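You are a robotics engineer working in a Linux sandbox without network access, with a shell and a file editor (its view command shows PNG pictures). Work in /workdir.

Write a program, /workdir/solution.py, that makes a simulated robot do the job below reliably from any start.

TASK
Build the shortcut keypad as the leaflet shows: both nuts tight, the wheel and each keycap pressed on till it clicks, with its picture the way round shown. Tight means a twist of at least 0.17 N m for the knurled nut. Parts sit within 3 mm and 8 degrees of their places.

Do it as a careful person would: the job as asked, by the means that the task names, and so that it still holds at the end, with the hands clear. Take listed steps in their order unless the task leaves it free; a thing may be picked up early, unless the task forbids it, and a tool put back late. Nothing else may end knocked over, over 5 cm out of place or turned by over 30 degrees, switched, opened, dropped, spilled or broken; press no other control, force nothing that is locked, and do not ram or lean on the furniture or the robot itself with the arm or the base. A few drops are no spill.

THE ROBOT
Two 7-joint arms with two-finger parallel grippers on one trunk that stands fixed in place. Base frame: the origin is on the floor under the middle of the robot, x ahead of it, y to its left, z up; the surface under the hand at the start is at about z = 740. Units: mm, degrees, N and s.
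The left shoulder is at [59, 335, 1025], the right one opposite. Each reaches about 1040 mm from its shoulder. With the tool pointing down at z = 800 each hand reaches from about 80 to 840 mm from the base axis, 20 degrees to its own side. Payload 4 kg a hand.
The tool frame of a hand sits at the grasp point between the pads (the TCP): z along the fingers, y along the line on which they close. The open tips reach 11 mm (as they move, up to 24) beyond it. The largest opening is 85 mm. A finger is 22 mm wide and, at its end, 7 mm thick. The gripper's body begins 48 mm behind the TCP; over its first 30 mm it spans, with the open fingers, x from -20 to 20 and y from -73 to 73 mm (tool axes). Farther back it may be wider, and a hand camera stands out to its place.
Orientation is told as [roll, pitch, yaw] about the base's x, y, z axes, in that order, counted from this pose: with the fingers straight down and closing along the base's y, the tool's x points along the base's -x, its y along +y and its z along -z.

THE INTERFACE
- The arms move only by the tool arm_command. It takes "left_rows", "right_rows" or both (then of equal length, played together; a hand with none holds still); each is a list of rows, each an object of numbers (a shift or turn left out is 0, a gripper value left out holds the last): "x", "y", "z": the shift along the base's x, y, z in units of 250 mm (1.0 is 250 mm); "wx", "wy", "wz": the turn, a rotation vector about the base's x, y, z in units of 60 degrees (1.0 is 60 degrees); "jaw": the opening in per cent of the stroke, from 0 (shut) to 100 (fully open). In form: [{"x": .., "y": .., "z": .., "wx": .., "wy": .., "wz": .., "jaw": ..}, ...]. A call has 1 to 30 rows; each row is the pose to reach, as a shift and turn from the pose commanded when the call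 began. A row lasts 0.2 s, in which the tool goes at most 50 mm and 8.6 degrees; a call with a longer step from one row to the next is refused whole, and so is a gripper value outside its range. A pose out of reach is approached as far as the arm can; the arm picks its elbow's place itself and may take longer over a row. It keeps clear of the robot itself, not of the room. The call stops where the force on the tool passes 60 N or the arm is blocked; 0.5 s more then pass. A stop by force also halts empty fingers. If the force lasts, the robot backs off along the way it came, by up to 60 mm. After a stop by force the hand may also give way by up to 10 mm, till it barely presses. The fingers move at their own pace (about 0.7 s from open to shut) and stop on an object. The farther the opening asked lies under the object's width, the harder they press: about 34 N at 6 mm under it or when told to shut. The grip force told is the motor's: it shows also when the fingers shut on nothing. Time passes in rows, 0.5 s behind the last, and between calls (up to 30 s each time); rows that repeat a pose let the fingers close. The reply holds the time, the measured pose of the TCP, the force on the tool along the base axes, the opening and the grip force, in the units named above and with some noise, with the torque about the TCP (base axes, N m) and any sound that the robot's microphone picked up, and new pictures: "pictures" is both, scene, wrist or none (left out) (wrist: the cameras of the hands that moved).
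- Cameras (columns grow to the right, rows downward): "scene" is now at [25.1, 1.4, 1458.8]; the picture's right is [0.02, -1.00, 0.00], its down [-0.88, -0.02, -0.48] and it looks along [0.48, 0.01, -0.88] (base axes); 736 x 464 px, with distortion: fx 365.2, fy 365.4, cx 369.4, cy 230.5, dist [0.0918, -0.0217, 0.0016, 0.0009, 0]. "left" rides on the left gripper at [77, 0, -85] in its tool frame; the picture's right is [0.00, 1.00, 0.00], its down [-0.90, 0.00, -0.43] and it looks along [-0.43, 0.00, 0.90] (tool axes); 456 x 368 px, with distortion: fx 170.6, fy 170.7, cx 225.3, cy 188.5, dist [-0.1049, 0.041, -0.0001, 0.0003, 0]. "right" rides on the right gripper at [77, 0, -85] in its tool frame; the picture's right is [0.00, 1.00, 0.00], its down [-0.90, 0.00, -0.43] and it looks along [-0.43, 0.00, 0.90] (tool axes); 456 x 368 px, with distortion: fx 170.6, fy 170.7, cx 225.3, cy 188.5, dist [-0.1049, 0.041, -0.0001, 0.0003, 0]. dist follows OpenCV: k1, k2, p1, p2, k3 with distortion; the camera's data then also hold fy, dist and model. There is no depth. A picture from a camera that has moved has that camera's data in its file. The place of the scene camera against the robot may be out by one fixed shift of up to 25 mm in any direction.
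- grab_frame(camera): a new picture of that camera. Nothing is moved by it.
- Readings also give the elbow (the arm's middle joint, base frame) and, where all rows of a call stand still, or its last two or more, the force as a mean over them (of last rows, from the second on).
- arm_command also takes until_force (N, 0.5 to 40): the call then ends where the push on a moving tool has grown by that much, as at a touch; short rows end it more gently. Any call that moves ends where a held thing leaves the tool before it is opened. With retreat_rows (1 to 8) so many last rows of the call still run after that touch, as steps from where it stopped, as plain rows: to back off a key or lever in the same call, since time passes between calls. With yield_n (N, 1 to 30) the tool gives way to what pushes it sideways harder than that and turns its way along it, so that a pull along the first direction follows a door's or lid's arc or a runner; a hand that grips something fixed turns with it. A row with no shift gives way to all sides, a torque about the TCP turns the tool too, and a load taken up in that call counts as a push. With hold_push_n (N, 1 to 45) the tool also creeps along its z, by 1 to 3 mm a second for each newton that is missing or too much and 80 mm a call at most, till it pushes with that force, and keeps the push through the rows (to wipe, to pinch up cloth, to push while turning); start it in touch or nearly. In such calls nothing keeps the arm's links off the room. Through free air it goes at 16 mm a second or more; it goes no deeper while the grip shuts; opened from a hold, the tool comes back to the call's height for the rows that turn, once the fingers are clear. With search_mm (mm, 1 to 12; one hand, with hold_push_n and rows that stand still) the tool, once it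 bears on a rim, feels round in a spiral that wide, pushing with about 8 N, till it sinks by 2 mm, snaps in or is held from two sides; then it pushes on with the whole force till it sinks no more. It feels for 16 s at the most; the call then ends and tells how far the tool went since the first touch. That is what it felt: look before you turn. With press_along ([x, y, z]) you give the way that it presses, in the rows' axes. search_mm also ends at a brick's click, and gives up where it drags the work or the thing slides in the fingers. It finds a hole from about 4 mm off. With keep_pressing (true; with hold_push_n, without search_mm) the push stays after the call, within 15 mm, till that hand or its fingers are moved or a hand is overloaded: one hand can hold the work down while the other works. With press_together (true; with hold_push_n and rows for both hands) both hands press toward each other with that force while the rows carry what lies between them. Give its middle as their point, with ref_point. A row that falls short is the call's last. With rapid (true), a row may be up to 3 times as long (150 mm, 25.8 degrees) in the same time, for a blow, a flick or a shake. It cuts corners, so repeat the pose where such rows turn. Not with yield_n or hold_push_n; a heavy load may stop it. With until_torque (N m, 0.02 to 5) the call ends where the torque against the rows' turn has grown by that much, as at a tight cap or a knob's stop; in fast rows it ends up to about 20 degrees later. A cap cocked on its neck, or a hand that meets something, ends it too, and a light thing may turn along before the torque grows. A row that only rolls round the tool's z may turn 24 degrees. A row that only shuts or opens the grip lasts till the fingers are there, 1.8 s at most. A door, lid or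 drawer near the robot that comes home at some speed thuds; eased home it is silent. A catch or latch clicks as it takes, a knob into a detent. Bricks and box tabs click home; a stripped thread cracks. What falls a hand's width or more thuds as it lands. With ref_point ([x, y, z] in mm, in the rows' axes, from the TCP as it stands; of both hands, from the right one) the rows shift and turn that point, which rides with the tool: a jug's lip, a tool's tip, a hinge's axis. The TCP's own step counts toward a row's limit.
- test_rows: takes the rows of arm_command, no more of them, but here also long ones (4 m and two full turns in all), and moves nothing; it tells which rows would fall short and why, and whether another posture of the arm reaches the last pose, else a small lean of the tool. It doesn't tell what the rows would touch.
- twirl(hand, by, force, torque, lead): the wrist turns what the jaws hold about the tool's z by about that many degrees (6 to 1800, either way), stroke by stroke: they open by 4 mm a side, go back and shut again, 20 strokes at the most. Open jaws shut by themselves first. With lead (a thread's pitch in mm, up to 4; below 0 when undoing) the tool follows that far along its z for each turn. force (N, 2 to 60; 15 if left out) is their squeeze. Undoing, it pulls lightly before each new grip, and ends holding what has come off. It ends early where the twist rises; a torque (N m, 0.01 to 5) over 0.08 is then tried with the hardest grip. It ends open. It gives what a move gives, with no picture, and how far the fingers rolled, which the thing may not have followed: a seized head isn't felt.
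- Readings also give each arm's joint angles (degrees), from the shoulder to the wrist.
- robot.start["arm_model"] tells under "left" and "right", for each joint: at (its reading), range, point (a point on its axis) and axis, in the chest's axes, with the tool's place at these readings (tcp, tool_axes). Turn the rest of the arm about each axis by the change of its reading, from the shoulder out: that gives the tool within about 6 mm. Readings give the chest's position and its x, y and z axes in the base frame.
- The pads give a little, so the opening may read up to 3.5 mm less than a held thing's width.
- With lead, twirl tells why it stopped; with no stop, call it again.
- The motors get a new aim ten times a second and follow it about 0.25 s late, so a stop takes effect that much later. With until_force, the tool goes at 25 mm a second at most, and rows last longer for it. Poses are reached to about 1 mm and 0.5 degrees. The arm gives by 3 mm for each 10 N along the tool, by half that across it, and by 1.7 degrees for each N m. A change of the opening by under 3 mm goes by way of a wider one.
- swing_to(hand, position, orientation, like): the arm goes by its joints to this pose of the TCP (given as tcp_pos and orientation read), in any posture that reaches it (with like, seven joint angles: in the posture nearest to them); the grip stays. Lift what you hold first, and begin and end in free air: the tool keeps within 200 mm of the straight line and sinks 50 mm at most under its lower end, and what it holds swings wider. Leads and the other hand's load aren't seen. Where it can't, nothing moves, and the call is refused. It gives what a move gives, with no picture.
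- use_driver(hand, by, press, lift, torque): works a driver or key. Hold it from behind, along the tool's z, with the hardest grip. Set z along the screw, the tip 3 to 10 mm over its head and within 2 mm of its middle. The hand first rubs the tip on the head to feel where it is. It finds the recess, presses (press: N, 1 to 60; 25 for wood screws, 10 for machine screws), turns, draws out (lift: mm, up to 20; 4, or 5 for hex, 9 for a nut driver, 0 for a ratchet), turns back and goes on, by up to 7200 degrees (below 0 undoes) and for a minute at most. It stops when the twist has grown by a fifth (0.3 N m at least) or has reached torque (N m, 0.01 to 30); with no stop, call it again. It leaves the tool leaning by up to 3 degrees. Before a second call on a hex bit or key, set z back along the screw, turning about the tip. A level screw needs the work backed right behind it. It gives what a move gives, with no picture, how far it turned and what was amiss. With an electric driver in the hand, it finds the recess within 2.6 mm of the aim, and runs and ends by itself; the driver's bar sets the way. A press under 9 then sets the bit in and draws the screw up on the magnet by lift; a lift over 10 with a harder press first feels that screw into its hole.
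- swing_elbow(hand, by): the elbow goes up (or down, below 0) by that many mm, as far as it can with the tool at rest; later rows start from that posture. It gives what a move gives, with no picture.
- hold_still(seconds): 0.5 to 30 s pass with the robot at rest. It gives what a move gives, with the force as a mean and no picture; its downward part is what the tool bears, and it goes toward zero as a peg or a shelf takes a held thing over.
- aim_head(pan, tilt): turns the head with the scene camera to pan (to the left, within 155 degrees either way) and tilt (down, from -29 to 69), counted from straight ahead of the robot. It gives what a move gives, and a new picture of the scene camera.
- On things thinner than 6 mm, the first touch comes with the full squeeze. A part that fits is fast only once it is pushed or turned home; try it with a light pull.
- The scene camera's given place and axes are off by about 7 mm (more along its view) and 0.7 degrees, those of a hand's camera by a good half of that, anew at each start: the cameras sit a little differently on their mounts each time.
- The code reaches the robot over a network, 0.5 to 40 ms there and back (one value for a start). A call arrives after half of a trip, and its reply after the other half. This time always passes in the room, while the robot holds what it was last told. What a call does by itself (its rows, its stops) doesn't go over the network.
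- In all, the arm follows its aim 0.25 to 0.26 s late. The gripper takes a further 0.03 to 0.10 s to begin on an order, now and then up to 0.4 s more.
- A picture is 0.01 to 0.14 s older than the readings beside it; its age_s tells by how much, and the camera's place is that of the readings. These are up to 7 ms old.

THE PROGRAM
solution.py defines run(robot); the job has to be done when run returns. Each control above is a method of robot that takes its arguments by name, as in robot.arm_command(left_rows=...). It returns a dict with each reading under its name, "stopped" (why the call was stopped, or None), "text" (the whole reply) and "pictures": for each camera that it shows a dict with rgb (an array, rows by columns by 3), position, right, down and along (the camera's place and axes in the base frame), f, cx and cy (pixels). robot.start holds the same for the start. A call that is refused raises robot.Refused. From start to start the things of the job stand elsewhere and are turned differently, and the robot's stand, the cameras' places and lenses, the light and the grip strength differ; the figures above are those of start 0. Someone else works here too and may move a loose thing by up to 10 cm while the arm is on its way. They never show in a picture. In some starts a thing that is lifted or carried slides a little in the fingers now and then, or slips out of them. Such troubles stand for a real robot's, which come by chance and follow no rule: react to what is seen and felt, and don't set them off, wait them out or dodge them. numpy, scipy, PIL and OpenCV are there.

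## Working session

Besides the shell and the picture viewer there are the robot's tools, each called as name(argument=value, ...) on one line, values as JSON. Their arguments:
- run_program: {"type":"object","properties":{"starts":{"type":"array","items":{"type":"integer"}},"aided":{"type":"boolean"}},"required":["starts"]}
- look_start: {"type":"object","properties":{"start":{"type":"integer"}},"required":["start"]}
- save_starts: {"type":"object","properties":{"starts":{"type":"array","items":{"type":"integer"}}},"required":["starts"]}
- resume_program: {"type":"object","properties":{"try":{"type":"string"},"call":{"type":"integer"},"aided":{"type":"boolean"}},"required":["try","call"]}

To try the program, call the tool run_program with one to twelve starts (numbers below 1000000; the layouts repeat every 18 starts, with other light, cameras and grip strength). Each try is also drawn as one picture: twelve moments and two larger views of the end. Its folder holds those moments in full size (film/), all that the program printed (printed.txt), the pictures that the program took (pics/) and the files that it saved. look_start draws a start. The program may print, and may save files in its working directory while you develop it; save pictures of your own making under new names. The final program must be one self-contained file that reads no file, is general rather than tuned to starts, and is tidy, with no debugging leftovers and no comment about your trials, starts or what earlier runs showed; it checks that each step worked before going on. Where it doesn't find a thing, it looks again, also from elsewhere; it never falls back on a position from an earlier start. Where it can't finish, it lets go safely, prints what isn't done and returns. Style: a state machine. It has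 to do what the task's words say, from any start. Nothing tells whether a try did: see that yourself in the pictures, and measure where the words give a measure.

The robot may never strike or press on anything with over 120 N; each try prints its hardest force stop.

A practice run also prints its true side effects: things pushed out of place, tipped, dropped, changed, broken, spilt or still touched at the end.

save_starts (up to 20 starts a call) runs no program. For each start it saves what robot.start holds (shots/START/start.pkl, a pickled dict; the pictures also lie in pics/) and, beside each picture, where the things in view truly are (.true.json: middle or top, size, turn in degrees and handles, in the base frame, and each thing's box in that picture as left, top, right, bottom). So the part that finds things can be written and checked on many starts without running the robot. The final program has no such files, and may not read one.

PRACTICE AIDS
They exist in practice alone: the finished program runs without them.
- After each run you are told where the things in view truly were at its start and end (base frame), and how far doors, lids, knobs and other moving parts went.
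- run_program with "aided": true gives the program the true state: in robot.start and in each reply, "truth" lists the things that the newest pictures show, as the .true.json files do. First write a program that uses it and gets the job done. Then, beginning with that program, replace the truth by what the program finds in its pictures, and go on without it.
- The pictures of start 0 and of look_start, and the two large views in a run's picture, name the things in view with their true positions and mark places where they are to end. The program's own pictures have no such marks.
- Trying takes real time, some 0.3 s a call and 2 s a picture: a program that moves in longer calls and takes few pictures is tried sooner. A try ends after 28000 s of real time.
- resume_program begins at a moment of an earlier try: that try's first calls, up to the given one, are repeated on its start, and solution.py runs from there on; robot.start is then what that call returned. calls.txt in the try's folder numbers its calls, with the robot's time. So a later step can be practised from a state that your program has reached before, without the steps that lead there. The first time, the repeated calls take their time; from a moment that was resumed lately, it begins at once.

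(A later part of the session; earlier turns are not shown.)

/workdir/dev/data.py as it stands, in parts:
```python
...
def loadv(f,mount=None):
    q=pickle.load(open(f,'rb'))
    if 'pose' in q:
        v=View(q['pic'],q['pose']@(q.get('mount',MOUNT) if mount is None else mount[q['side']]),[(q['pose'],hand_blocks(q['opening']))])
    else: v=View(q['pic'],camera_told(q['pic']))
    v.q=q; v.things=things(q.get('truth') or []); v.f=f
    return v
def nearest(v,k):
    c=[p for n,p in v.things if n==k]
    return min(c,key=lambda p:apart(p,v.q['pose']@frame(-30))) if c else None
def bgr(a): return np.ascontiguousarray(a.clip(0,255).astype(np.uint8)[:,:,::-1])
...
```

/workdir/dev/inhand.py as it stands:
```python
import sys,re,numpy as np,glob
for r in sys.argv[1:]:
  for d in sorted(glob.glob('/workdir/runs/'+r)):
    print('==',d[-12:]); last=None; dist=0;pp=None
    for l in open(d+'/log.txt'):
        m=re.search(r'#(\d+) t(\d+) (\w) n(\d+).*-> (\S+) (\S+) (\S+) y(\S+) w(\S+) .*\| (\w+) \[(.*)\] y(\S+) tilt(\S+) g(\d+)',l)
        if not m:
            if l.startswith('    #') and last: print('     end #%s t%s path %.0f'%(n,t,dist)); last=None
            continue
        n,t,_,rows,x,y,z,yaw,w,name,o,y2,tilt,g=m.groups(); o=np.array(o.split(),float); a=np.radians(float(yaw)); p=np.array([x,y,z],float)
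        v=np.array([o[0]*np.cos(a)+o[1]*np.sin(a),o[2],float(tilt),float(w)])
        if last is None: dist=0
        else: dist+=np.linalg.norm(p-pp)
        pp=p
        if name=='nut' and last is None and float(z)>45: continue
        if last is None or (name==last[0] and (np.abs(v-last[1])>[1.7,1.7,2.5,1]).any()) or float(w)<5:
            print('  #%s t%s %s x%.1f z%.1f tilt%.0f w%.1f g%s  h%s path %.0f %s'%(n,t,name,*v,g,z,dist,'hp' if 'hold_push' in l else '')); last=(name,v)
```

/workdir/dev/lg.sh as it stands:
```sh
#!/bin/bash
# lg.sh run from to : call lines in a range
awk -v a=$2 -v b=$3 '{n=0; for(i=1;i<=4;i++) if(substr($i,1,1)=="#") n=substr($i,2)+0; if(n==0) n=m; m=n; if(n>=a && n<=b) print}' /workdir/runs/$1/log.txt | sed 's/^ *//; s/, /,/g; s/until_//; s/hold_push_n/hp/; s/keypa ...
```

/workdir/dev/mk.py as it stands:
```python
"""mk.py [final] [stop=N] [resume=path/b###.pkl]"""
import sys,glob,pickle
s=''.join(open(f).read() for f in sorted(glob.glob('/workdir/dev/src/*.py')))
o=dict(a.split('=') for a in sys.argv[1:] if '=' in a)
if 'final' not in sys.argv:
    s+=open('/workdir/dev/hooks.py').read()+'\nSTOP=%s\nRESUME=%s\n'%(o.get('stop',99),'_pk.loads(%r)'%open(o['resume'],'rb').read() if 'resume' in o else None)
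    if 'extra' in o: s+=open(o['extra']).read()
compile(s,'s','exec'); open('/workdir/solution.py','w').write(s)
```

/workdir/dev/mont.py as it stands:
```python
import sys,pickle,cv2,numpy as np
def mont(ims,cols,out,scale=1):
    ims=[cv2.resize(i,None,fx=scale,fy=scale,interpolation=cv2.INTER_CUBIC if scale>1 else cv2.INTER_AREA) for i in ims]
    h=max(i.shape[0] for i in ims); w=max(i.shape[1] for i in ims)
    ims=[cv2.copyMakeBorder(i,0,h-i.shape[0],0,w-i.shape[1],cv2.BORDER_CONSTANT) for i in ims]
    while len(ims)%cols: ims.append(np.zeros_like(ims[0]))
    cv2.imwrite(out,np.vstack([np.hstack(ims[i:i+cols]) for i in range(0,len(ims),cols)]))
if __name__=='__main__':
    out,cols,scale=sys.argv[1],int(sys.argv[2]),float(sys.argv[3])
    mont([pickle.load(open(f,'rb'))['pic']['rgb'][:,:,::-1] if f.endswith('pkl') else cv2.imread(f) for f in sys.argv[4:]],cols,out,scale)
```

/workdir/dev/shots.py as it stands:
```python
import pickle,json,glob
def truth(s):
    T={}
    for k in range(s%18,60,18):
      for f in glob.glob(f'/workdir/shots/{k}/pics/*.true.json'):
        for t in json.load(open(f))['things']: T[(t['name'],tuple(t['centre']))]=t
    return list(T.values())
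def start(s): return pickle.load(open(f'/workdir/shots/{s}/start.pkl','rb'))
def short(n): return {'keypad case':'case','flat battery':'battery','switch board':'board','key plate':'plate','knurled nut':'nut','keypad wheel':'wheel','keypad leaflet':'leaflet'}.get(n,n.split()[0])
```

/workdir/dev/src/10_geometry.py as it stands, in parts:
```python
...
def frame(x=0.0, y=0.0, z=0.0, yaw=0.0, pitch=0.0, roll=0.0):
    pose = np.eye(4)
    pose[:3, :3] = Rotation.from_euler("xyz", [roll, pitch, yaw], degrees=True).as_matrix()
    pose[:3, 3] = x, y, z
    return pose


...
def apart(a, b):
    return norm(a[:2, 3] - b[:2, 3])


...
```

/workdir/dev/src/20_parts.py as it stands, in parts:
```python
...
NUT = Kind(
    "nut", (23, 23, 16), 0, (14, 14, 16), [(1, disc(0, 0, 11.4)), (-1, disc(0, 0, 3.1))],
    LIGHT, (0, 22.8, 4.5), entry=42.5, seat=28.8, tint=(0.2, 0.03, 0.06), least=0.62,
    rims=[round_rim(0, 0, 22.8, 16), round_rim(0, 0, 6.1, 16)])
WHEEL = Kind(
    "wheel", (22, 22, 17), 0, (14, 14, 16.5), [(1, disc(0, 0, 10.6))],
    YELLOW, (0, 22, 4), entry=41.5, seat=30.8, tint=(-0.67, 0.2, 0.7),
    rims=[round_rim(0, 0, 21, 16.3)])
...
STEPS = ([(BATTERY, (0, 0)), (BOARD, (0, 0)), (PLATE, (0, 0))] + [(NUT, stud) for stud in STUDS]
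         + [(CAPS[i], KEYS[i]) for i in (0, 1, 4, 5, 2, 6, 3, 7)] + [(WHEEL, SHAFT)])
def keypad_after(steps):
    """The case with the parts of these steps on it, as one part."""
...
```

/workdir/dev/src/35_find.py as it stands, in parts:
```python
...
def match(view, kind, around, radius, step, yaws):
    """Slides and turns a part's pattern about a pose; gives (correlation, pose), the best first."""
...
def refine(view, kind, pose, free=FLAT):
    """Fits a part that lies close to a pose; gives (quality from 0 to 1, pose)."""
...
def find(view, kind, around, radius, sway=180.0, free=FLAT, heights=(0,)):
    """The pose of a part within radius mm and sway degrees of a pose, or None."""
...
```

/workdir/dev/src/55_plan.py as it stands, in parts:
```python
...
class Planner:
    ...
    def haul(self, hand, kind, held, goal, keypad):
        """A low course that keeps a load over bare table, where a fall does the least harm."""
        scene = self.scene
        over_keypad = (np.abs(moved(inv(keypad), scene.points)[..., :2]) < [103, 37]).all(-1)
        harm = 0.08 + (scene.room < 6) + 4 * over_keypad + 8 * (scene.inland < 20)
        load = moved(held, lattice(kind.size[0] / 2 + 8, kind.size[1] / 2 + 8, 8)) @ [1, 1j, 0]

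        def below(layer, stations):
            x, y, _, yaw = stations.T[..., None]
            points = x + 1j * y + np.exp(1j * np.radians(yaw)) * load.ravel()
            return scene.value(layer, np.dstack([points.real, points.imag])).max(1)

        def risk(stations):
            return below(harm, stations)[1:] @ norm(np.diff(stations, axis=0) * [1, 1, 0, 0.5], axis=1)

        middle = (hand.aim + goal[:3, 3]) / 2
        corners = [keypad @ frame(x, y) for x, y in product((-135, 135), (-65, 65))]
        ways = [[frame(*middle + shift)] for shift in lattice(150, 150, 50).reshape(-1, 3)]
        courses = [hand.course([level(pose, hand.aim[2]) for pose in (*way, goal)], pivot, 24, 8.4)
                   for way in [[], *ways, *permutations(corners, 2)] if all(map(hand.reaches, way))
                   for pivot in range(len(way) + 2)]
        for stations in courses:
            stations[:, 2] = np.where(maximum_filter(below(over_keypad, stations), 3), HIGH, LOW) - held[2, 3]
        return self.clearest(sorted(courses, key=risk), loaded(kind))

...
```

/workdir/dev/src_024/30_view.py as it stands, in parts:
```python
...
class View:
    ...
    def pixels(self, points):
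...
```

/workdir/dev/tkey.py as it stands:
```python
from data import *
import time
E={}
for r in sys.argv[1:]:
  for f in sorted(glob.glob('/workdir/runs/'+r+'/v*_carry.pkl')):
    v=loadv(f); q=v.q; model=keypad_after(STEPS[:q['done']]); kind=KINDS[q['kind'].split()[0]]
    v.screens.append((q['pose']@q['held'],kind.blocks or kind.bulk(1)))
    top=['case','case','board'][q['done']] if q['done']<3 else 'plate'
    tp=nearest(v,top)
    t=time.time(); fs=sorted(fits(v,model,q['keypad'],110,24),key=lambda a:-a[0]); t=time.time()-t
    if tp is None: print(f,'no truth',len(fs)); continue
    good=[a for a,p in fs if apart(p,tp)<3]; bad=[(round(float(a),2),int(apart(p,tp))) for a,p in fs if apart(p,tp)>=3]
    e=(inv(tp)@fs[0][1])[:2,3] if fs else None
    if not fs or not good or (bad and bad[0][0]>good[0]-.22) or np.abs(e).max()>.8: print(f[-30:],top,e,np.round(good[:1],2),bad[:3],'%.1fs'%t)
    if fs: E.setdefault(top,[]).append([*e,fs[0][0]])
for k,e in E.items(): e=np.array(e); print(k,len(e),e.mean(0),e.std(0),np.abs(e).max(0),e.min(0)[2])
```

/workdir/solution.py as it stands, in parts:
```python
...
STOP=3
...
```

View /tmp/a.png

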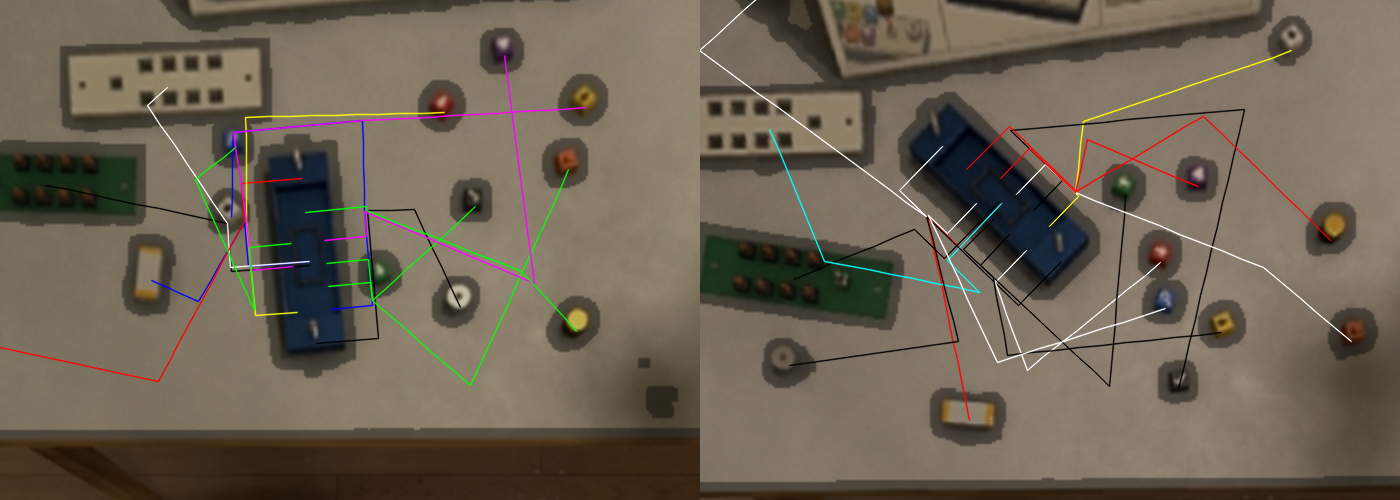

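```bash
cd /workdir/dev; sed -i 's/harm = 0.08 + /harm = 0.15 + /' src/55_plan.py; python3 mk.py
```

```text
(no output)
```

run_program(starts=[7,8,9,10,11,12], aided=true)

```text
start 7: the program ran to its end; ended at 1112 s after 636 calls; force stops 0; side effects: none; picture: runs/026_start7/film.png
truly, at the start (base frame, mm): keypad case middle [582.0, 70.0, 761.0], turned -162.0 degrees; flat battery middle [411.0, 235.0, 746.0], turned -30.0 degrees; switch board middle [511.0, 258.0, 751.0], turned -79.0 degrees; key plate middle [628.0, 315.0, 744.0], turned -91.0 degrees; knurled nut middle [613.0, 178.0, 748.0], turned -135.0 degrees; knurled nut middle [369.0, 109.0, 748.0], turned 65.0 degrees; red keycap middle [677.0, -47.0, 746.0], turned 116.0 degrees; green keycap middle [494.0, -80.0, 746.0], turned -94.0 degrees; yellow keycap middle [370.0, 174.0, 746.0], turned -116.0 degrees; blue keycap middle [432.0, 82.0, 746.0], turned 4.0 degrees; white keycap middle [634.0, -349.0, 746.0], turned -44.0 degrees; black keycap middle [400.0, -96.0, 746.0], turned 149.0 degrees; orange keycap middle [550.0, -367.0, 746.0], turned 9.0 degrees; purple keycap middle [628.0, -268.0, 746.0], turned 157.0 degrees; keypad wheel middle [418.0, 19.0, 748.0], turned 33.0 degrees; putty eraser middle [498.0, -510.0, 749.0], turned -98.0 degrees
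truly, at the end (base frame, mm): keypad case middle [438.0, -185.0, 761.0], turned 179.0 degrees; switch board middle [438.0, -185.0, 770.0], turned 179.0 degrees; key plate middle [438.0, -185.0, 765.0], turned 179.0 degrees; knurled nut middle [355.0, -183.0, 777.0], turned 113.0 degrees; knurled nut middle [521.0, -186.0, 777.0], turned -5.0 degrees; red keycap middle [488.0, -203.0, 779.0], turned 178.0 degrees; green keycap middle [465.0, -202.0, 779.0], turned 178.0 degrees; yellow keycap middle [442.0, -202.0, 779.0], turned 178.0 degrees; blue keycap middle [419.0, -201.0, 779.0], turned 179.0 degrees; white keycap middle [489.0, -169.0, 779.0], turned 178.0 degrees; black keycap middle [466.0, -168.0, 779.0], turned 178.0 degrees; orange keycap middle [443.0, -168.0, 779.0], turned 178.0 degrees; purple keycap middle [420.0, -167.0, 779.0], turned 178.0 degrees; keypad wheel middle [389.0, -184.0, 779.0], turned 15.0 degrees; putty eraser middle [498.0, -510.0, 749.0], turned -98.0 degrees; pastels middle [598.0, -500.0, 750.0], turned -84.0 degrees
setback: the part slipped out of the fingers
setback: the part slipped out of the fingers
the keypad is built

start 8: the program ran to its end; ended at 1186 s after 714 calls; force stops 0; side effects: none; picture: runs/026_start8/film.png
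truly, at the start (base frame, mm): keypad case middle [429.0, 71.0, 761.0], turned 6.0 degrees; flat battery middle [411.0, 230.0, 746.0], turned -6.0 degrees; switch board middle [507.0, 340.0, 751.0], turned 88.0 degrees; key plate middle [604.0, 214.0, 744.0], turned 92.0 degrees; knurled nut middle [351.0, 410.0, 748.0], turned -113.0 degrees; knurled nut middle [384.0, -79.0, 748.0], turned -139.0 degrees; red keycap middle [579.0, -63.0, 746.0], turned -36.0 degrees; green keycap middle [413.0, -1.0, 746.0], turned -154.0 degrees; yellow keycap middle [584.0, -204.0, 746.0], turned -135.0 degrees; blue keycap middle [544.0, 146.0, 746.0], turned -168.0 degrees; white keycap middle [474.0, 150.0, 746.0], turned -136.0 degrees; black keycap middle [485.0, -94.0, 746.0], turned 0.0 degrees; orange keycap middle [522.0, -187.0, 746.0], turned 17.0 degrees; purple keycap middle [636.0, -123.0, 746.0], turned -76.0 degrees; keypad wheel middle [360.0, -195.0, 748.0], turned -71.0 degrees
truly, at the end (base frame, mm): keypad case middle [431.0, 66.0, 761.0], turned 5.0 degrees; key plate middle [431.0, 66.0, 765.0], turned 5.0 degrees; knurled nut middle [348.0, 60.0, 777.0], turned 111.0 degrees; knurled nut middle [513.0, 73.0, 777.0], turned 176.0 degrees; red keycap middle [380.0, 79.0, 779.0], turned 5.0 degrees; green keycap middle [403.0, 81.0, 779.0], turned 4.0 degrees; yellow keycap middle [426.0, 83.0, 779.0], turned 4.0 degrees; blue keycap middle [449.0, 85.0, 779.0], turned 5.0 degrees; white keycap middle [383.0, 45.0, 779.0], turned 5.0 degrees; black keycap middle [406.0, 47.0, 779.0], turned 4.0 degrees; orange keycap middle [428.0, 49.0, 779.0], turned 5.0 degrees; purple keycap middle [451.0, 51.0, 779.0], turned 4.0 degrees; keypad wheel middle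 [480.0, 70.0, 779.0], turned -127.0 degrees; putty eraser middle [448.0, -510.0, 749.0], turned -98.0 degrees; pastels middle [548.0, -500.0, 750.0], turned -84.0 degrees; lid middle [700.0, 670.0, 908.0], turned -95.0 degrees
setback: the battery does not go in
setback: the part slipped out of the fingers
setback: the fingers did not close on the battery
setback: the part slipped out of the fingers
setback: the fingers met something on their way to the green keycap
the keypad is built

start 9: the program ran to its end; ended at 814 s after 560 calls; force stops 0; side effects: none; picture: runs/026_start9/film.png
truly, at the start (base frame, mm): keypad case middle [486.0, 80.0, 761.0], turned 46.0 degrees; flat battery middle [271.0, 112.0, 746.0], turned 85.0 degrees; switch board middle [412.0, 285.0, 751.0], turned -99.0 degrees; key plate middle [562.0, 312.0, 744.0], turned -89.0 degrees; knurled nut middle [708.0, 309.0, 748.0], turned 5.0 degrees; knurled nut middle [326.0, 292.0, 748.0], turned -117.0 degrees; red keycap middle [429.0, -79.0, 746.0], turned 70.0 degrees; green keycap middle [497.0, -44.0, 746.0], turned 60.0 degrees; yellow keycap middle [359.0, -140.0, 746.0], turned -159.0 degrees; blue keycap middle [383.0, -84.0, 746.0], turned -108.0 degrees; white keycap middle [641.0, -210.0, 746.0], turned 126.0 degrees; black keycap middle [303.0, -97.0, 746.0], turned -83.0 degrees; orange keycap middle [350.0, -270.0, 746.0], turned 11.0 degrees; purple keycap middle [505.0, -117.0, 746.0], turned -180.0 degrees; keypad wheel middle [451.0, -249.0, 748.0], turned 29.0 degrees; keypad leaflet middle [735.0, 42.0, 873.0], turned -82.0 degrees
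truly, at the end (base frame, mm): keypad case middle [485.0, 79.0, 761.0], turned 47.0 degrees; switch board middle [485.0, 79.0, 770.0], turned -133.0 degrees; key plate middle [486.0, 79.0, 765.0], turned -133.0 degrees; knurled nut middle [708.0, 309.0, 748.0], turned 5.0 degrees; knurled nut middle [542.0, 139.0, 777.0], turned 32.0 degrees; red keycap middle [429.0, -79.0, 746.0], turned 70.0 degrees; green keycap middle [497.0, -44.0, 746.0], turned 60.0 degrees; yellow keycap middle [359.0, -140.0, 746.0], turned -159.0 degrees; blue keycap middle [383.0, -84.0, 746.0], turned -108.0 degrees; white keycap middle [641.0, -210.0, 746.0], turned 126.0 degrees; black keycap middle [303.0, -97.0, 746.0], turned -83.0 degrees; orange keycap middle [350.0, -270.0, 746.0], turned 11.0 degrees; purple keycap middle [505.0, -117.0, 746.0], turned -180.0 degrees; keypad wheel middle [451.0, -249.0, 748.0], turned 29.0 degrees; putty eraser middle [398.0, -510.0, 749.0], turned -98.0 degrees; pastels middle [498.0, -500.0, 750.0], turned -84.0 degrees
setback: there is no clear way past the leaflet
setback: there is no clear way past the leaflet
setback: there is no clear way past the leaflet
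setback: there is no clear way past the leaflet
setback: there is no clear way past the leaflet
setback: there is no clear way past the leaflet
setback: there is no clear way past the leaflet
setback: there is no clear way past the leaflet
not done: nut, red keycap, green keycap, white keycap, black keycap, yellow keycap, orange keycap, blue keycap, purple keycap, wheel

start 10: the program ran to its end; ended at 1153 s after 703 calls; force stops 0; side effects: none; picture: runs/026_start10/film.png
truly, at the start (base frame, mm): keypad case middle [467.0, 4.0, 761.0], turned -93.0 degrees; flat battery middle [350.0, 25.0, 746.0], turned -156.0 degrees; switch board middle [471.0, 241.0, 751.0], turned 91.0 degrees; key plate middle [596.0, 134.0, 744.0], turned 73.0 degrees; knurled nut middle [464.0, -154.0, 748.0], turned -160.0 degrees; knurled nut middle [585.0, -8.0, 748.0], turned 152.0 degrees; red keycap middle [547.0, -86.0, 746.0], turned 176.0 degrees; green keycap middle [435.0, -408.0, 746.0], turned -60.0 degrees; yellow keycap middle [536.0, -320.0, 746.0], turned -94.0 degrees; blue keycap middle [606.0, -325.0, 746.0], turned -42.0 degrees; white keycap middle [503.0, -232.0, 746.0], turned 52.0 degrees; black keycap middle [653.0, -58.0, 746.0], turned 26.0 degrees; orange keycap middle [354.0, -117.0, 746.0], turned 119.0 degrees; purple keycap middle [336.0, -38.0, 746.0], turned 179.0 degrees; keypad wheel middle [362.0, -157.0, 748.0], turned 87.0 degrees; pastels middle [548.0, -600.0, 750.0], turned -84.0 degrees
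truly, at the end (base frame, mm): keypad case middle [467.0, 3.0, 761.0], turned -93.0 degrees; switch board middle [467.0, 3.0, 770.0], turned 88.0 degrees; key plate middle [467.0, 3.0, 765.0], turned 88.0 degrees; knurled nut middle [463.0, -80.0, 777.0], turned 26.0 degrees; knurled nut middle [471.0, 86.0, 777.0], turned 7.0 degrees; red keycap middle [547.0, -86.0, 746.0], turned 176.0 degrees; green keycap middle [435.0, -408.0, 746.0], turned -60.0 degrees; yellow keycap middle [536.0, -320.0, 746.0], turned -94.0 degrees; blue keycap middle [606.0, -325.0, 746.0], turned -42.0 degrees; white keycap middle [503.0, -232.0, 746.0], turned 52.0 degrees; black keycap middle [653.0, -58.0, 746.0], turned 26.0 degrees; orange keycap middle [354.0, -117.0, 746.0], turned 119.0 degrees; purple keycap middle [336.0, -38.0, 746.0], turned 179.0 degrees; keypad wheel middle [362.0, -157.0, 748.0], turned 87.0 degrees; putty eraser middle [448.0, -610.0, 749.0], turned -98.0 degrees; lid middle [700.0, 570.0, 908.0], turned -95.0 degrees
setback: the nut is not seen on its place
setback: the nut is not found
setback: the nut is not found
setback: the nut is not found
setback: the nut is not found
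setback: the nut is not found
not done: nut, red keycap, green keycap, white keycap, black keycap, yellow keycap, orange keycap, blue keycap, purple keycap, wheel

start 11: the program ran to its end; ended at 981 s after 584 calls; force stops 0; side effects: none; picture: runs/026_start11/film.png
truly, at the start (base frame, mm): keypad case middle [536.0, 66.0, 761.0], turned -109.0 degrees; flat battery middle [357.0, 246.0, 746.0], turned 28.0 degrees; switch board middle [514.0, 310.0, 751.0], turned -96.0 degrees; key plate middle [657.0, 294.0, 744.0], turned -90.0 degrees; knurled nut middle [672.0, 32.0, 748.0], turned -69.0 degrees; knurled nut middle [679.0, 102.0, 748.0], turned -22.0 degrees; red keycap middle [570.0, -170.0, 746.0], turned -114.0 degrees; green keycap middle [577.0, -242.0, 746.0], turned 123.0 degrees; yellow keycap middle [329.0, 154.0, 746.0], turned 17.0 degrees; blue keycap middle [637.0, 132.0, 746.0], turned -152.0 degrees; white keycap middle [420.0, 191.0, 746.0], turned 66.0 degrees; black keycap middle [710.0, -247.0, 746.0], turned -77.0 degrees; orange keycap middle [430.0, 83.0, 746.0], turned -41.0 degrees; purple keycap middle [617.0, -201.0, 746.0], turned 105.0 degrees; keypad wheel middle [418.0, -20.0, 748.0], turned -58.0 degrees
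truly, at the end (base frame, mm): keypad case middle [539.0, 66.0, 761.0], turned -110.0 degrees; switch board middle [539.0, 65.0, 770.0], turned -110.0 degrees; key plate middle [539.0, 65.0, 765.0], turned -110.0 degrees; knurled nut middle [567.0, 144.0, 777.0], turned -83.0 degrees; knurled nut middle [511.0, -12.0, 777.0], turned -63.0 degrees; red keycap middle [572.0, 107.0, 779.0], turned -110.0 degrees; green keycap middle [565.0, 85.0, 779.0], turned -110.0 degrees; yellow keycap middle [557.0, 63.0, 779.0], turned -109.0 degrees; blue keycap middle [549.0, 42.0, 779.0], turned -110.0 degrees; white keycap middle [540.0, 118.0, 779.0], turned -110.0 degrees; black keycap middle [533.0, 96.0, 779.0], turned -110.0 degrees; orange keycap middle [525.0, 75.0, 779.0], turned -110.0 degrees; purple keycap middle [517.0, 53.0, 779.0], turned -110.0 degrees; keypad wheel middle [523.0, 19.0, 779.0], turned -138.0 degrees; putty eraser middle [498.0, -510.0, 749.0], turned -98.0 degrees; pastels middle [598.0, -500.0, 750.0], turned -84.0 degrees
the keypad is built

start 12: the program ran to its end; ended at 1050 s after 637 calls; force stops 0; side effects: none; picture: runs/026_start12/film.png
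truly, at the start (base frame, mm): keypad case middle [344.0, 26.0, 761.0], turned -87.0 degrees; flat battery middle [354.0, 261.0, 746.0], turned 159.0 degrees; switch board middle [440.0, 150.0, 751.0], turned -93.0 degrees; key plate middle [585.0, 251.0, 744.0], turned -86.0 degrees; knurled nut middle [361.0, 180.0, 748.0], turned 168.0 degrees; knurled nut middle [447.0, -65.0, 748.0], turned 159.0 degrees; red keycap middle [583.0, -261.0, 746.0], turned 163.0 degrees; green keycap middle [518.0, -154.0, 746.0], turned 106.0 degrees; yellow keycap middle [594.0, -213.0, 746.0], turned 130.0 degrees; blue keycap middle [424.0, -190.0, 746.0], turned 135.0 degrees; white keycap middle [526.0, -74.0, 746.0], turned -57.0 degrees; black keycap middle [680.0, -266.0, 746.0], turned -161.0 degrees; orange keycap middle [550.0, -193.0, 746.0], turned 121.0 degrees; purple keycap middle [499.0, -18.0, 746.0], turned -123.0 degrees; keypad wheel middle [473.0, -388.0, 748.0], turned -19.0 degrees; keypad leaflet middle [803.0, 51.0, 873.0], turned -84.0 degrees
truly, at the end (base frame, mm): keypad case middle [346.0, 24.0, 761.0], turned -86.0 degrees; switch board middle [347.0, 23.0, 770.0], turned -86.0 degrees; key plate middle [346.0, 23.0, 765.0], turned -87.0 degrees; knurled nut middle [341.0, 106.0, 777.0], turned 125.0 degrees; knurled nut middle [351.0, -59.0, 777.0], turned 84.0 degrees; red keycap middle [361.0, 74.0, 779.0], turned -87.0 degrees; green keycap middle [362.0, 51.0, 779.0], turned -87.0 degrees; yellow keycap middle [363.0, 28.0, 779.0], turned -86.0 degrees; blue keycap middle [365.0, 5.0, 779.0], turned -87.0 degrees; white keycap middle [327.0, 72.0, 779.0], turned -87.0 degrees; black keycap middle [328.0, 49.0, 779.0], turned -86.0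 degrees; orange keycap middle [329.0, 26.0, 779.0], turned -87.0 degrees; purple keycap middle [331.0, 3.0, 779.0], turned -86.0 degrees; keypad wheel middle [350.0, -26.0, 779.0], turned -42.0 degrees; putty eraser middle [448.0, -610.0, 749.0], turned -98.0 degrees; pastels middle [548.0, -600.0, 750.0], turned -84.0 degrees
setback: the fingers did not close on the plate
the keypad is built
```

```bash
cd /workdir; cat > dev/sb.sh <<'EOF'
#!/bin/bash
# sb.sh run pattern before after [max]
grep -m${5:-9} -B$3 -A$4 "SETBACK.*$2" /workdir/runs/$1/log.txt | sed 's/, /,/g; s/keypad(.*//; s/M\[[^]]*\]//; s/^ *//; s/as was asked.*lies on/STOP/; s/o*w [0-9]* ([a-z]* hand): the held.*too/LEFT/; s/until_//; s/hold_push_n/hp/; s/  */ /g' | cut -c1-150
EOF
chmod +x dev/sb.sh; dev/sb.sh 026_start7 slipped 3 0;  dev/sb.sh 026_start8 slipped 3 0; dev/sb.sh 026_start8 green 7 0; python3 dev/inhand.py '026_*' | grep -v end | grep -v "path 0 " | grep -v " nut " | grep -v "w0\.[0-9]" | cut -c1-80;  grep -c "^RETRY" runs/026_*/log.txt; grep "^RETRY" runs/026_*/log.txt | awk '{print $1,$3,$5}'
```

```text
#369 t707 r n3 -> 467.4 -241.5 77.4 y179.3 w0.3 F[-0.6,-0.5,-0.2] | red [ 20.6 41.5 -38.4] y179 tilt0 g8
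CARRY done=6 #369 t707 green keycap right turn=0 part(493.6 -79.9 0.0 y-93.0) 
#370 t708 r n2 -> 467.1 -224.3 78.1 y178.9 w0.3 F[0.1,0.0,0.9] LEFT | red [ 20.9 24.3 -39.1] y179 tilt0 g19
SETBACK the part slipped out of the fingers
--
GRASP done=7 #430 t799 white keycap right turn=0 part(633.3 -349.6 0.0 y-45.5) 
#431 t800 r n4 -> 633.2 -349.8 53.1 y-45.8 w18.1 F[0.1,-0.3,-0.2] | white [ 0.8 -1.2 -19.1] y-46 tilt0 g24
#432 t805 r n30 -> 663.9 -86.7 54.8 y-103.0 w0.0 F[-0.1,-0.1,0.0] 24 (right hand): the held thing left the too | white [ 1.1 -3.3 -48.8] y-68 tilt0 g1
SETBACK the part slipped out of the fingers
GRASP done=0 #66 t125 battery left turn=180 part(410.3 228.6 0.0 y174.0) 
#67 t126 l n4 -> 410.2 228.7 54.4 y-5.6 w22.3 F[-0.2,0.5,0.5] | battery [ 0.8 0.3 -20.4] y-6 tilt0 g38
#68 t131 l n30 -> 344.4 177.2 54.1 y121.6 w0.0 F[-0.2,-0.2,0.1] LEFT | battery [ 0.6 0.8 -48.1] y82 tilt0 g31
SETBACK the part slipped out of the fingers
--
GRASP done=2 #144 t253 plate left turn=0 part(603.8 214.0 0.0 y92.4) 
#145 t254 l n4 -> 604.7 213.4 47.9 y92.6 w57.9 F[-0.8,-0.3,-0.9] | plate [ 0.3 -0.4 -15.9] y92 tilt0 g39
#146 t258 l n26 -> 436.3 332.3 48.2 y64.6 w0.0 F[0.6,0.1,0.2] LEFT | plate [ 1.7 2.7 -44.2] y101 tilt0 g27
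SETBACK the part slipped out of the fingers
SEARCH done=6 #436 t795 green keycap right turn=270 part(470.1 -20.2 0.0 y90.0) 
#437 t797 r n4 jaw=27 -> 472.0 -19.6 97.0 y-90.3 w27.0 F[-0.2,-1.5,-0.8] 
#438 t798 r n1 -> 471.8 -19.5 96.5 y-90.1 w27.0 F[0.6,-0.4,0.1] 
AIM done=6 #439 t798 green keycap right turn=180 part(470.1 -20.0 0.0 y90.0) 
#440 t799 r n1 -> 471.0 -20.3 84.9 y-90.1 w27.0 F[-0.3,0.6,0.8] 
#441 t801 r n3 force=3 -> 470.6 -20.5 32.8 y-90.1 w27.0 F[0.2,0.8,-0.5] 
#442 t803 r n4 force=3 -> 470.1 -21.6 28.1 y-89.6 w27.0 F[-0.8,0.2,0.1] 
SETBACK the fingers met something on their way to the green keycap
== /026_start10
== /026_start11
== /026_start12
  #623 t1031 wheel x5.6 z-18.5 tilt9 w21.5 g24  h66.5 path 504 hp
  #624 t1033 wheel x5.7 z-17.8 tilt13 w21.5 g24  h65.8 path 506 hp
  #625 t1035 wheel x6.0 z-16.4 tilt10 w21.5 g24  h56.4 path 516 hp
  #626 t1037 wheel x4.4 z-13.9 tilt0 w21.5 g24  h52.9 path 519 hp
== s/026_start7
  #628 t1101 wheel x-0.4 z-19.1 tilt1 w21.2 g24  h58.1 path 397 hp
== s/026_start8
== s/026_start9
runs/026_start10/log.txt:0
runs/026_start11/log.txt:0
runs/026_start12/log.txt:0
runs/026_start7/log.txt:1
runs/026_start8/log.txt:2
runs/026_start9/log.txt:2
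runs/026_start7/log.txt:RETRY #54 battery
runs/026_start8/log.txt:RETRY #36 battery
runs/026_start8/log.txt:RETRY #46 battery
runs/026_start9/log.txt:RETRY #38 battery
runs/026_start9/log.txt:RETRY #100 plate
```

```bash
cd /workdir; dev/sb.sh 026_start9 "no clear" 10 2 1; dev/sb.sh 026_start10 "not seen" 10 1; cd dev; python3 - <<'EOF'
from data import *
fs=[f for f in sorted(glob.glob('/workdir/runs/026_start10/v*_check.pkl'))][-3:]
ims=[]
for f in fs:
    v=loadv(f); model=keypad_after(STEPS[:5]); kp=find(v,model,v.q['keypad'],30,12)
    if kp is not None:
        seat=kp@frame(83,0,NUT.seat); print([(round(float(s),2),round(float(refine(v,NUT,p)[0]),2)) for s,p in match(v,NUT,seat,5,.8,[0])],refine(v,NUT,seat)[0])
    ims.append(bgr(v.rgb))
cv2.imwrite('/tmp/a.png',np.hstack(ims))
EOF
```

```text
SEARCH done=4 #276 t462 nut left turn=210 partNone 
#277 t464 l n8 jaw=70 -> 447.5 243.4 91.7 y-159.8 w70.2 F[-0.3,-1.1,0.3] 
#278 t465 l n1 -> 448.9 243.5 91.9 y-159.8 w70.2 F[0.2,-0.3,-0.3] 
SEARCH done=4 #279 t465 nut left turn=210 partNone 
#280 t466 l n4 jaw=70 -> 309.9 245.6 89.0 y-160.0 w70.2 F[0.2,-0.4,-0.2] 
#281 t467 l n1 -> 310.7 245.6 89.0 y-159.9 w70.2 F[0.1,0.4,0.0] 
SEARCH done=4 #282 t467 nut left turn=210 partNone 
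#283 t471 l n13 jaw=70 -> 637.1 299.0 94.4 y80.0 w70.2 F[0.3,0.2,-0.5] 
#284 t471 l n1 -> 636.6 299.1 94.9 y80.0 w70.2 F[0.5,-0.9,-0.4] 
SEARCH done=4 #285 t471 nut left turn=210 part(707.7 309.2 0.0 y0.0) 
SETBACK there is no clear way past the leaflet
AIM done=4 #285 t471 nut left turn=210 part(707.7 309.2 0.0 y0.0) 
#286 t473 l n1 -> 636.6 299.0 94.8 y80.0 w70.2 F[0.7,-0.1,0.8] 
#295 t564 r n3 hp=5 torque=0.26 -> 470.9 86.1 56.7 y19.3 w22.6 F[0.1,0.7,-0.8] ght hand): the torque grew by the amount aske | nut [ 0.1 -0.1 -19.7] y
#296 t565 r n1 jaw=32 -> 470.9 86.1 56.6 y19.3 w31.6 F[0.7,0.9,0.4] 
TIGHTEN done=4 #296 t565 nut right turn=330 part(470.2 85.6 28.8 y-122.7) 
#297 t566 r n2 -> 470.1 85.0 92.7 y19.3 w31.6 F[-1.3,-0.5,0.8] 
#298 t567 r n3 jaw=70 -> 511.5 44.7 90.2 y19.4 w70.5 F[0.7,-0.1,-0.2] 
#299 t568 r n1 -> 511.3 44.8 90.3 y19.4 w70.5 F[0.0,-0.9,-0.3] 
#301 t573 r n15 jaw=70 -> 488.7 70.5 91.3 y64.0 w70.5 F[0.4,0.1,-0.3] 
#302 t574 r n1 -> 488.1 71.2 91.1 y64.2 w70.5 F[0.0,-1.0,-0.4] 
#304 t580 r n15 jaw=70 -> 471.0 84.1 92.9 y19.4 w70.5 F[-0.9,-0.4,0.6] 
#305 t580 r n1 -> 470.7 84.4 92.5 y19.2 w70.5 F[-0.6,-0.1,-0.2] 
SETBACK the nut is not seen on its place
CHECK done=4 #306 t580 nut right turn=330 part(470.2 85.6 28.8 y-122.7) 
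[(0.5, 0.59)] 0.5850956854089373
[] 0.6167079232998334
[(0.41, 0.65)] 0.6497475446362699
```

View /tmp/a.png

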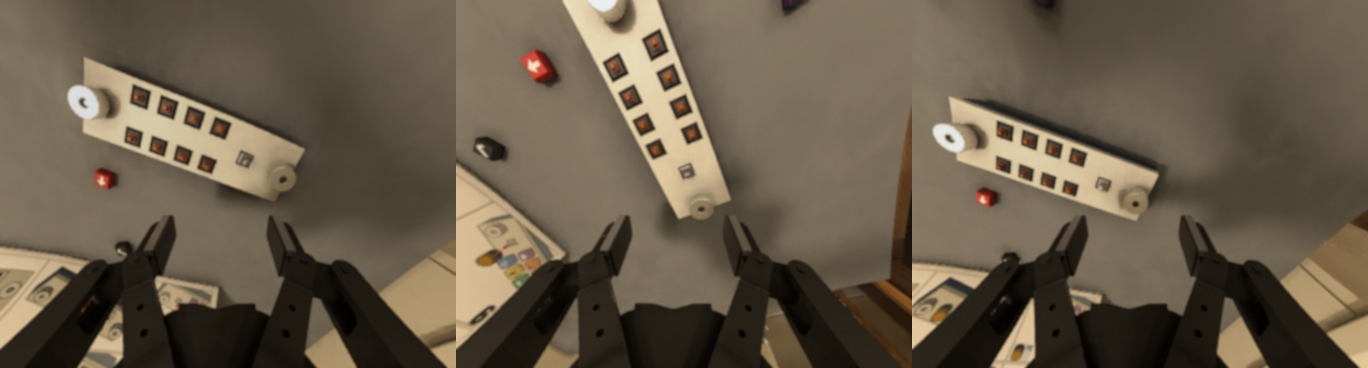

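```bash
cd /workdir/dev; sed -i "s/s\/keypad(.\*\/\/'/s\/keypad(.*\/\/; s\/as was asked.*lies on\/STOP\/; s\/[a-z]* hand): the torque.*aske\/TORQUE\/; s\/  *\/ \/g'/" lg.sh; ./lg.sh 026_start12 607 628 | grep -v "n1 ->" ; for a in "7 49 54" "8 30 36" "8 42 46" "9 33 38"; do set -- $a; ./lg.sh 026_start$1 $2 $3 | sed 's/M\[[^]]*\]//' | grep "force\|hp"; done; python3 tkey.py '026_*' | tail -22
```

```text
#607 t1008 r n2 jaw=31 -> 470.2 -384.4 92.7 y-60.0 w31.7 F[-0.6,-0.1,-0.1] M[-0.01,0.02,-0.02] 
AIM done=13 #609 t1009 wheel right turn=300 part(470.0 -382.7 0.0 y0.0) 
#611 t1012 r n2 force=3 -> 468.9 -383.3 33.0 y-60.0 w31.7 F[0.0,-0.6,1.2] M[-0.01,0.02,-0.02] 
#612 t1014 r n4 force=3 -> 470.4 -383.0 27.5 y-60.0 w31.7 F[-0.7,-0.4,0.2] M[-0.03,0.0,-0.03] 
#613 t1015 r n1 jaw=0 -> 470.4 -383.1 27.4 y-60.0 w21.7 F[-0.4,0.6,0.4] M[0.02,0.01,0.01] | wheel [ 2.6 -4.9 -18.4] y-18 tilt0 g24
GRASP done=13 #613 t1015 wheel right turn=300 part(470.0 -382.7 0.0 y0.0) 
#614 t1016 r n4 -> 470.7 -383.1 55.4 y-60.0 w21.7 F[0.1,0.6,0.0] M[-0.03,-0.03,0.02] | wheel [ 2.3 -4.9 -19.4] y-18 tilt0 g24
#615 t1022 r n25 -> 409.3 -16.5 55.0 y-86.7 w21.7 F[0.2,0.1,0.3] M[0.02,-0.01,-0.02] | wheel [ -0.3 -5.5 -19. ] y-45 tilt0 g24
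#616 t1023 r n2 -> 408.3 -17.1 79.1 y-86.7 w21.7 F[0.0,0.4,-0.9] M[0.0,-0.02,0.0] | wheel [ -0.3 -5.9 -19.1] y-45 tilt0 g24
#619 t1025 r n2 -> 409.3 -21.5 80.3 y-86.7 w21.7 F[-0.8,-0.4,-0.3] M[-0.03,-0.01,0.0] | wheel [ -0.3 -5.5 -19.3] y-45 tilt0 g24
CARRY done=13 #619 t1025 wheel right turn=300 part(470.0 -382.7 0.0 y0.0) 
#620 t1026 r n3 -> 348.7 -26.3 80.8 y-86.7 w21.7 F[-0.1,-0.2,0.0] M[0.03,0.0,0.01] | wheel [ 0.3 -5.7 -18.8] y-45 tilt0 g24
#621 t1026 r n1 force=3 -> 348.6 -26.1 75.0 y-86.7 w21.7 F[-1.0,-0.5,-0.2] M[0.02,0.02,-0.02] | wheel [ 0.4 -5.9 -19. ] y-45 tilt0 g24
#622 t1029 r n10 force=2 -> 349.6 -25.0 68.6 y-86.7 w21.7 F[0.1,-0.4,-0.3] M[0.04,0.01,0.01] STOP | wheel [ 0.4 -5. -19.6] y-45 tilt0 g24
INSERT done=13 #622 t1029 wheel right turn=300 part(470.0 -382.7 0.0 y0.0) 
#623 t1031 r n8 hp=14 -> 350.4 -24.4 66.5 y-86.8 w21.5 F[-1.9,-1.6,13.0] M[-0.06,0.02,0.0] | wheel [ 0.6 -5.6 -18.5] y-43 tilt9 g24
#624 t1033 r n8 hp=16 -> 350.0 -23.3 65.8 y-86.7 w21.5 F[-2.3,-0.4,15.3] M[-0.06,0.04,0.02] | wheel [ 0. -5.7 -17.8] y-42 tilt13 g24
#625 t1035 r n8 hp=19 -> 349.3 -20.0 56.4 y-86.5 w21.5 F[-2.4,2.9,13.5] M[-0.08,0.06,0.02] | wheel [ 0.7 -6. -16.4] y-41 tilt10 g24
#626 t1037 r n8 hp=22 -> 349.2 -20.6 52.9 y-86.5 w21.5 F[-5.3,0.7,22.1] M[-0.09,0.11,-0.07] ['heard: snap'] | wheel [ -0.2 -4.4 -13.9] y-42 tilt0 g24
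#627 t1039 r n5 hp=3 -> 349.4 -21.1 53.1 y-86.5 w21.5 F[-1.7,4.4,2.6] M[0.04,-0.02,0.04] | wheel [ 0.6 -4.9 -14.1] y-42 tilt0 g24
#628 t1040 r n1 jaw=30 -> 349.4 -21.1 53.1 y-86.5 w30.3 F[-0.4,0.2,0.5] M[-0.04,0.0,0.0] 
PRESS done=13 #628 t1040 wheel right turn=300 part(470.0 -382.7 0.0 y0.0) 
#52 t99 l n2 force=3 -> 436.9 -182.3 41.3 y-0.2 w22.0 F[0.0,0.4,0.0]  | case [ 1.1 1.3 -20.3] y180 tilt0 g24
#53 t101 l n9 force=2 -> 436.4 -179.7 36.9 y-0.2 w22.0 F[-0.6,-1.1,0.6]  STOP | case [ 1.6 -1.3 -15.9] y180 tilt0 g24
#54 t107 l n30 hp=1.5 -> 436.3 -179.4 37.3 y-0.1 w22.0 F[0.6,-0.3,0.4]  | case [ 1.7 -1.6 -16.3] y180 tilt0 g23
#34 t64 l n2 force=3 -> 429.5 70.9 42.1 y-174.4 w22.2 F[-0.7,-0.3,0.4]  | battery [ 1.5 0.1 -20.1] y-174 tilt0 g39
#35 t66 l n9 force=2 -> 429.4 72.7 36.6 y-174.4 w22.2 F[0.4,0.6,1.2]  STOP | case [ -0.4 -1.7 -15.6] y6 tilt0 g39
#36 t73 l n30 hp=1.5 -> 428.8 72.2 36.5 y-174.2 w22.2 F[0.1,-0.9,0.5]  | case [ 0.2 -1.2 -15.5] y6 tilt0 g39
#44 t83 l n2 force=3 -> 427.7 73.1 41.3 y-174.3 w22.2 F[0.4,-0.4,-0.2]  | battery [ 1.3 -0.1 -20.3] y-174 tilt0 g38
#45 t85 l n9 force=2 -> 429.0 70.8 36.2 y-174.2 w22.2 F[0.3,-0.1,0.5]  STOP | case [ 0. 0.2 -15.2] y6 tilt0 g38
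#46 t91 l n30 hp=1.5 -> 429.5 70.2 36.3 y-174.2 w22.2 F[0.0,0.6,1.6]  | case [ -0.5 0.8 -15.3] y6 tilt0 g38
#36 t63 l n2 force=3 -> 485.1 79.9 45.5 y46.2 w22.1 F[0.3,-0.3,-0.3]  | battery [ -0.1 0.1 -20.5] y46 tilt0 g35
#37 t66 l n10 force=2 -> 486.2 79.2 35.2 y46.2 w22.1 F[0.6,1.0,0.3]  STOP | case [ -0.2 0.8 -14.2] y46 tilt0 g35
#38 t67 l n2 force=3 -> 486.2 79.2 35.2 y46.2 w22.1 F[0.9,-0.3,0.3]  STOP | case [ -0.2 0.8 -14.2] y46 tilt0 g35
uns/026_start10/v035_carry.pkl case [ 0.07 -0.03] [0.77] [(0.62, 5), (0.56, 5)] 0.6s
uns/026_start10/v083_carry.pkl board [0.33 0.06] [0.76] [(0.58, 3), (0.56, 3)] 0.7s
uns/026_start12/v033_carry.pkl case [0.68 0.3 ] [0.83] [(0.62, 3), (0.57, 4)] 0.6s
uns/026_start12/v373_carry.pkl plate [-0.26  0.88] [0.98] [(0.74, 8), (0.72, 8), (0.69, 7)] 0.7s
uns/026_start12/v618_carry.pkl plate [0.24 0.37] [0.82] [(0.66, 8)] 0.5s
runs/026_start7/v083_carry.pkl case [0.23 0.99] [0.84] [] 0.7s
runs/026_start7/v107_carry.pkl board [-0.34  0.45] [0.8] [(0.64, 3), (0.59, 7), (0.57, 5)] 0.8s
runs/026_start7/v479_carry.pkl plate [1.1  0.48] [0.93] [(0.62, 7), (0.6, 7), (0.58, 4)] 0.7s
runs/026_start7/v594_carry.pkl plate [0.74 0.38] [0.75] [(0.57, 4)] 0.5s
runs/026_start7/v623_carry.pkl plate [0.15 0.25] [0.81] [(0.6, 4), (0.55, 7)] 0.5s
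runs/026_start8/v162_carry.pkl board [-0.06 -1.36] [0.8] [] 0.5s
runs/026_start8/v491_carry.pkl plate [-1.    0.62] [0.96] [(0.69, 7), (0.67, 7), (0.58, 5)] 0.7s
runs/026_start8/v702_carry.pkl plate [-0.94 -0.55] [0.75] [(0.59, 9)] 0.5s
runs/026_start9/v043_carry.pkl case [ 0.29 -0.89] [0.74] [] 0.7s
case 17 [ 0.16 -0.09  0.81] [0.3  0.43 0.07] [0.68 0.99 0.91] 0.6504438406266148
board 7 [-0.03 -0.01  0.8 ] [0.22 0.61 0.02] [0.34 1.36 0.83] 0.7602790598348962
plate 48 [-0.04  0.12  0.95] [0.42 0.35 0.09] [1.1  0.88 1.11] 0.7487476080098127
```

```bash
cd /workdir/dev; python3 - <<'EOF'
from data import *
ims=[]
for r in sorted(glob.glob('/workdir/runs/02[46]_*')):
  for f in sorted(glob.glob(r+'/v*_aim.pkl')+glob.glob(r+'/v*_search.pkl')):
    v=loadv(f)
    if v.q['kind']!='wheel': continue
    tp=nearest(v,'wheel')
    if tp is None or apart(tp,v.q['pose'])>80: continue
    p=find(v,WHEEL,tp,20); 
    print(f[-24:],None if p is None else (inv(v.q['pose'])[:3,:3]@(p-tp)[:3,3])[:2])
    u=v.pixels(tp[:3,3]+[0,0,10]).astype(int)
    ims.append(cv2.resize(bgr(v.rgb)[u[1]-22:u[1]+22,u[0]-18:u[0]+18],None,fx=5,fy=5,interpolation=cv2.INTER_CUBIC))
ims=ims[:12]
cv2.imwrite('/tmp/a.png',np.vstack([np.hstack(ims[:6]),np.hstack(ims[6:12])]))
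EOF
```

```text
4_start0/v535_search.pkl [-0.07 -0.49]
/024_start0/v538_aim.pkl [-0.2 -0.7]
4_start1/v522_search.pkl [-1.12 -0.31]
/024_start1/v525_aim.pkl [-1.01  0.19]
_start11/v559_search.pkl [-1.05 -0.04]
026_start11/v562_aim.pkl [-0.22 -0.91]
_start12/v559_search.pkl [-0.4  -0.09]
026_start12/v562_aim.pkl None
_start12/v603_search.pkl [-2.57  1.98]
026_start12/v606_aim.pkl [-2.93  0.34]
026_start12/v609_aim.pkl [-6.07  0.03]
6_start7/v611_search.pkl [-0.56  1.1 ]
/026_start7/v614_aim.pkl [-0.79  0.85]
6_start8/v650_search.pkl [-0.69 -0.12]
/026_start8/v653_aim.pkl None
6_start8/v690_search.pkl [ 0.63 -0.03]
/026_start8/v693_aim.pkl [-0.22 -0.2 ]
```

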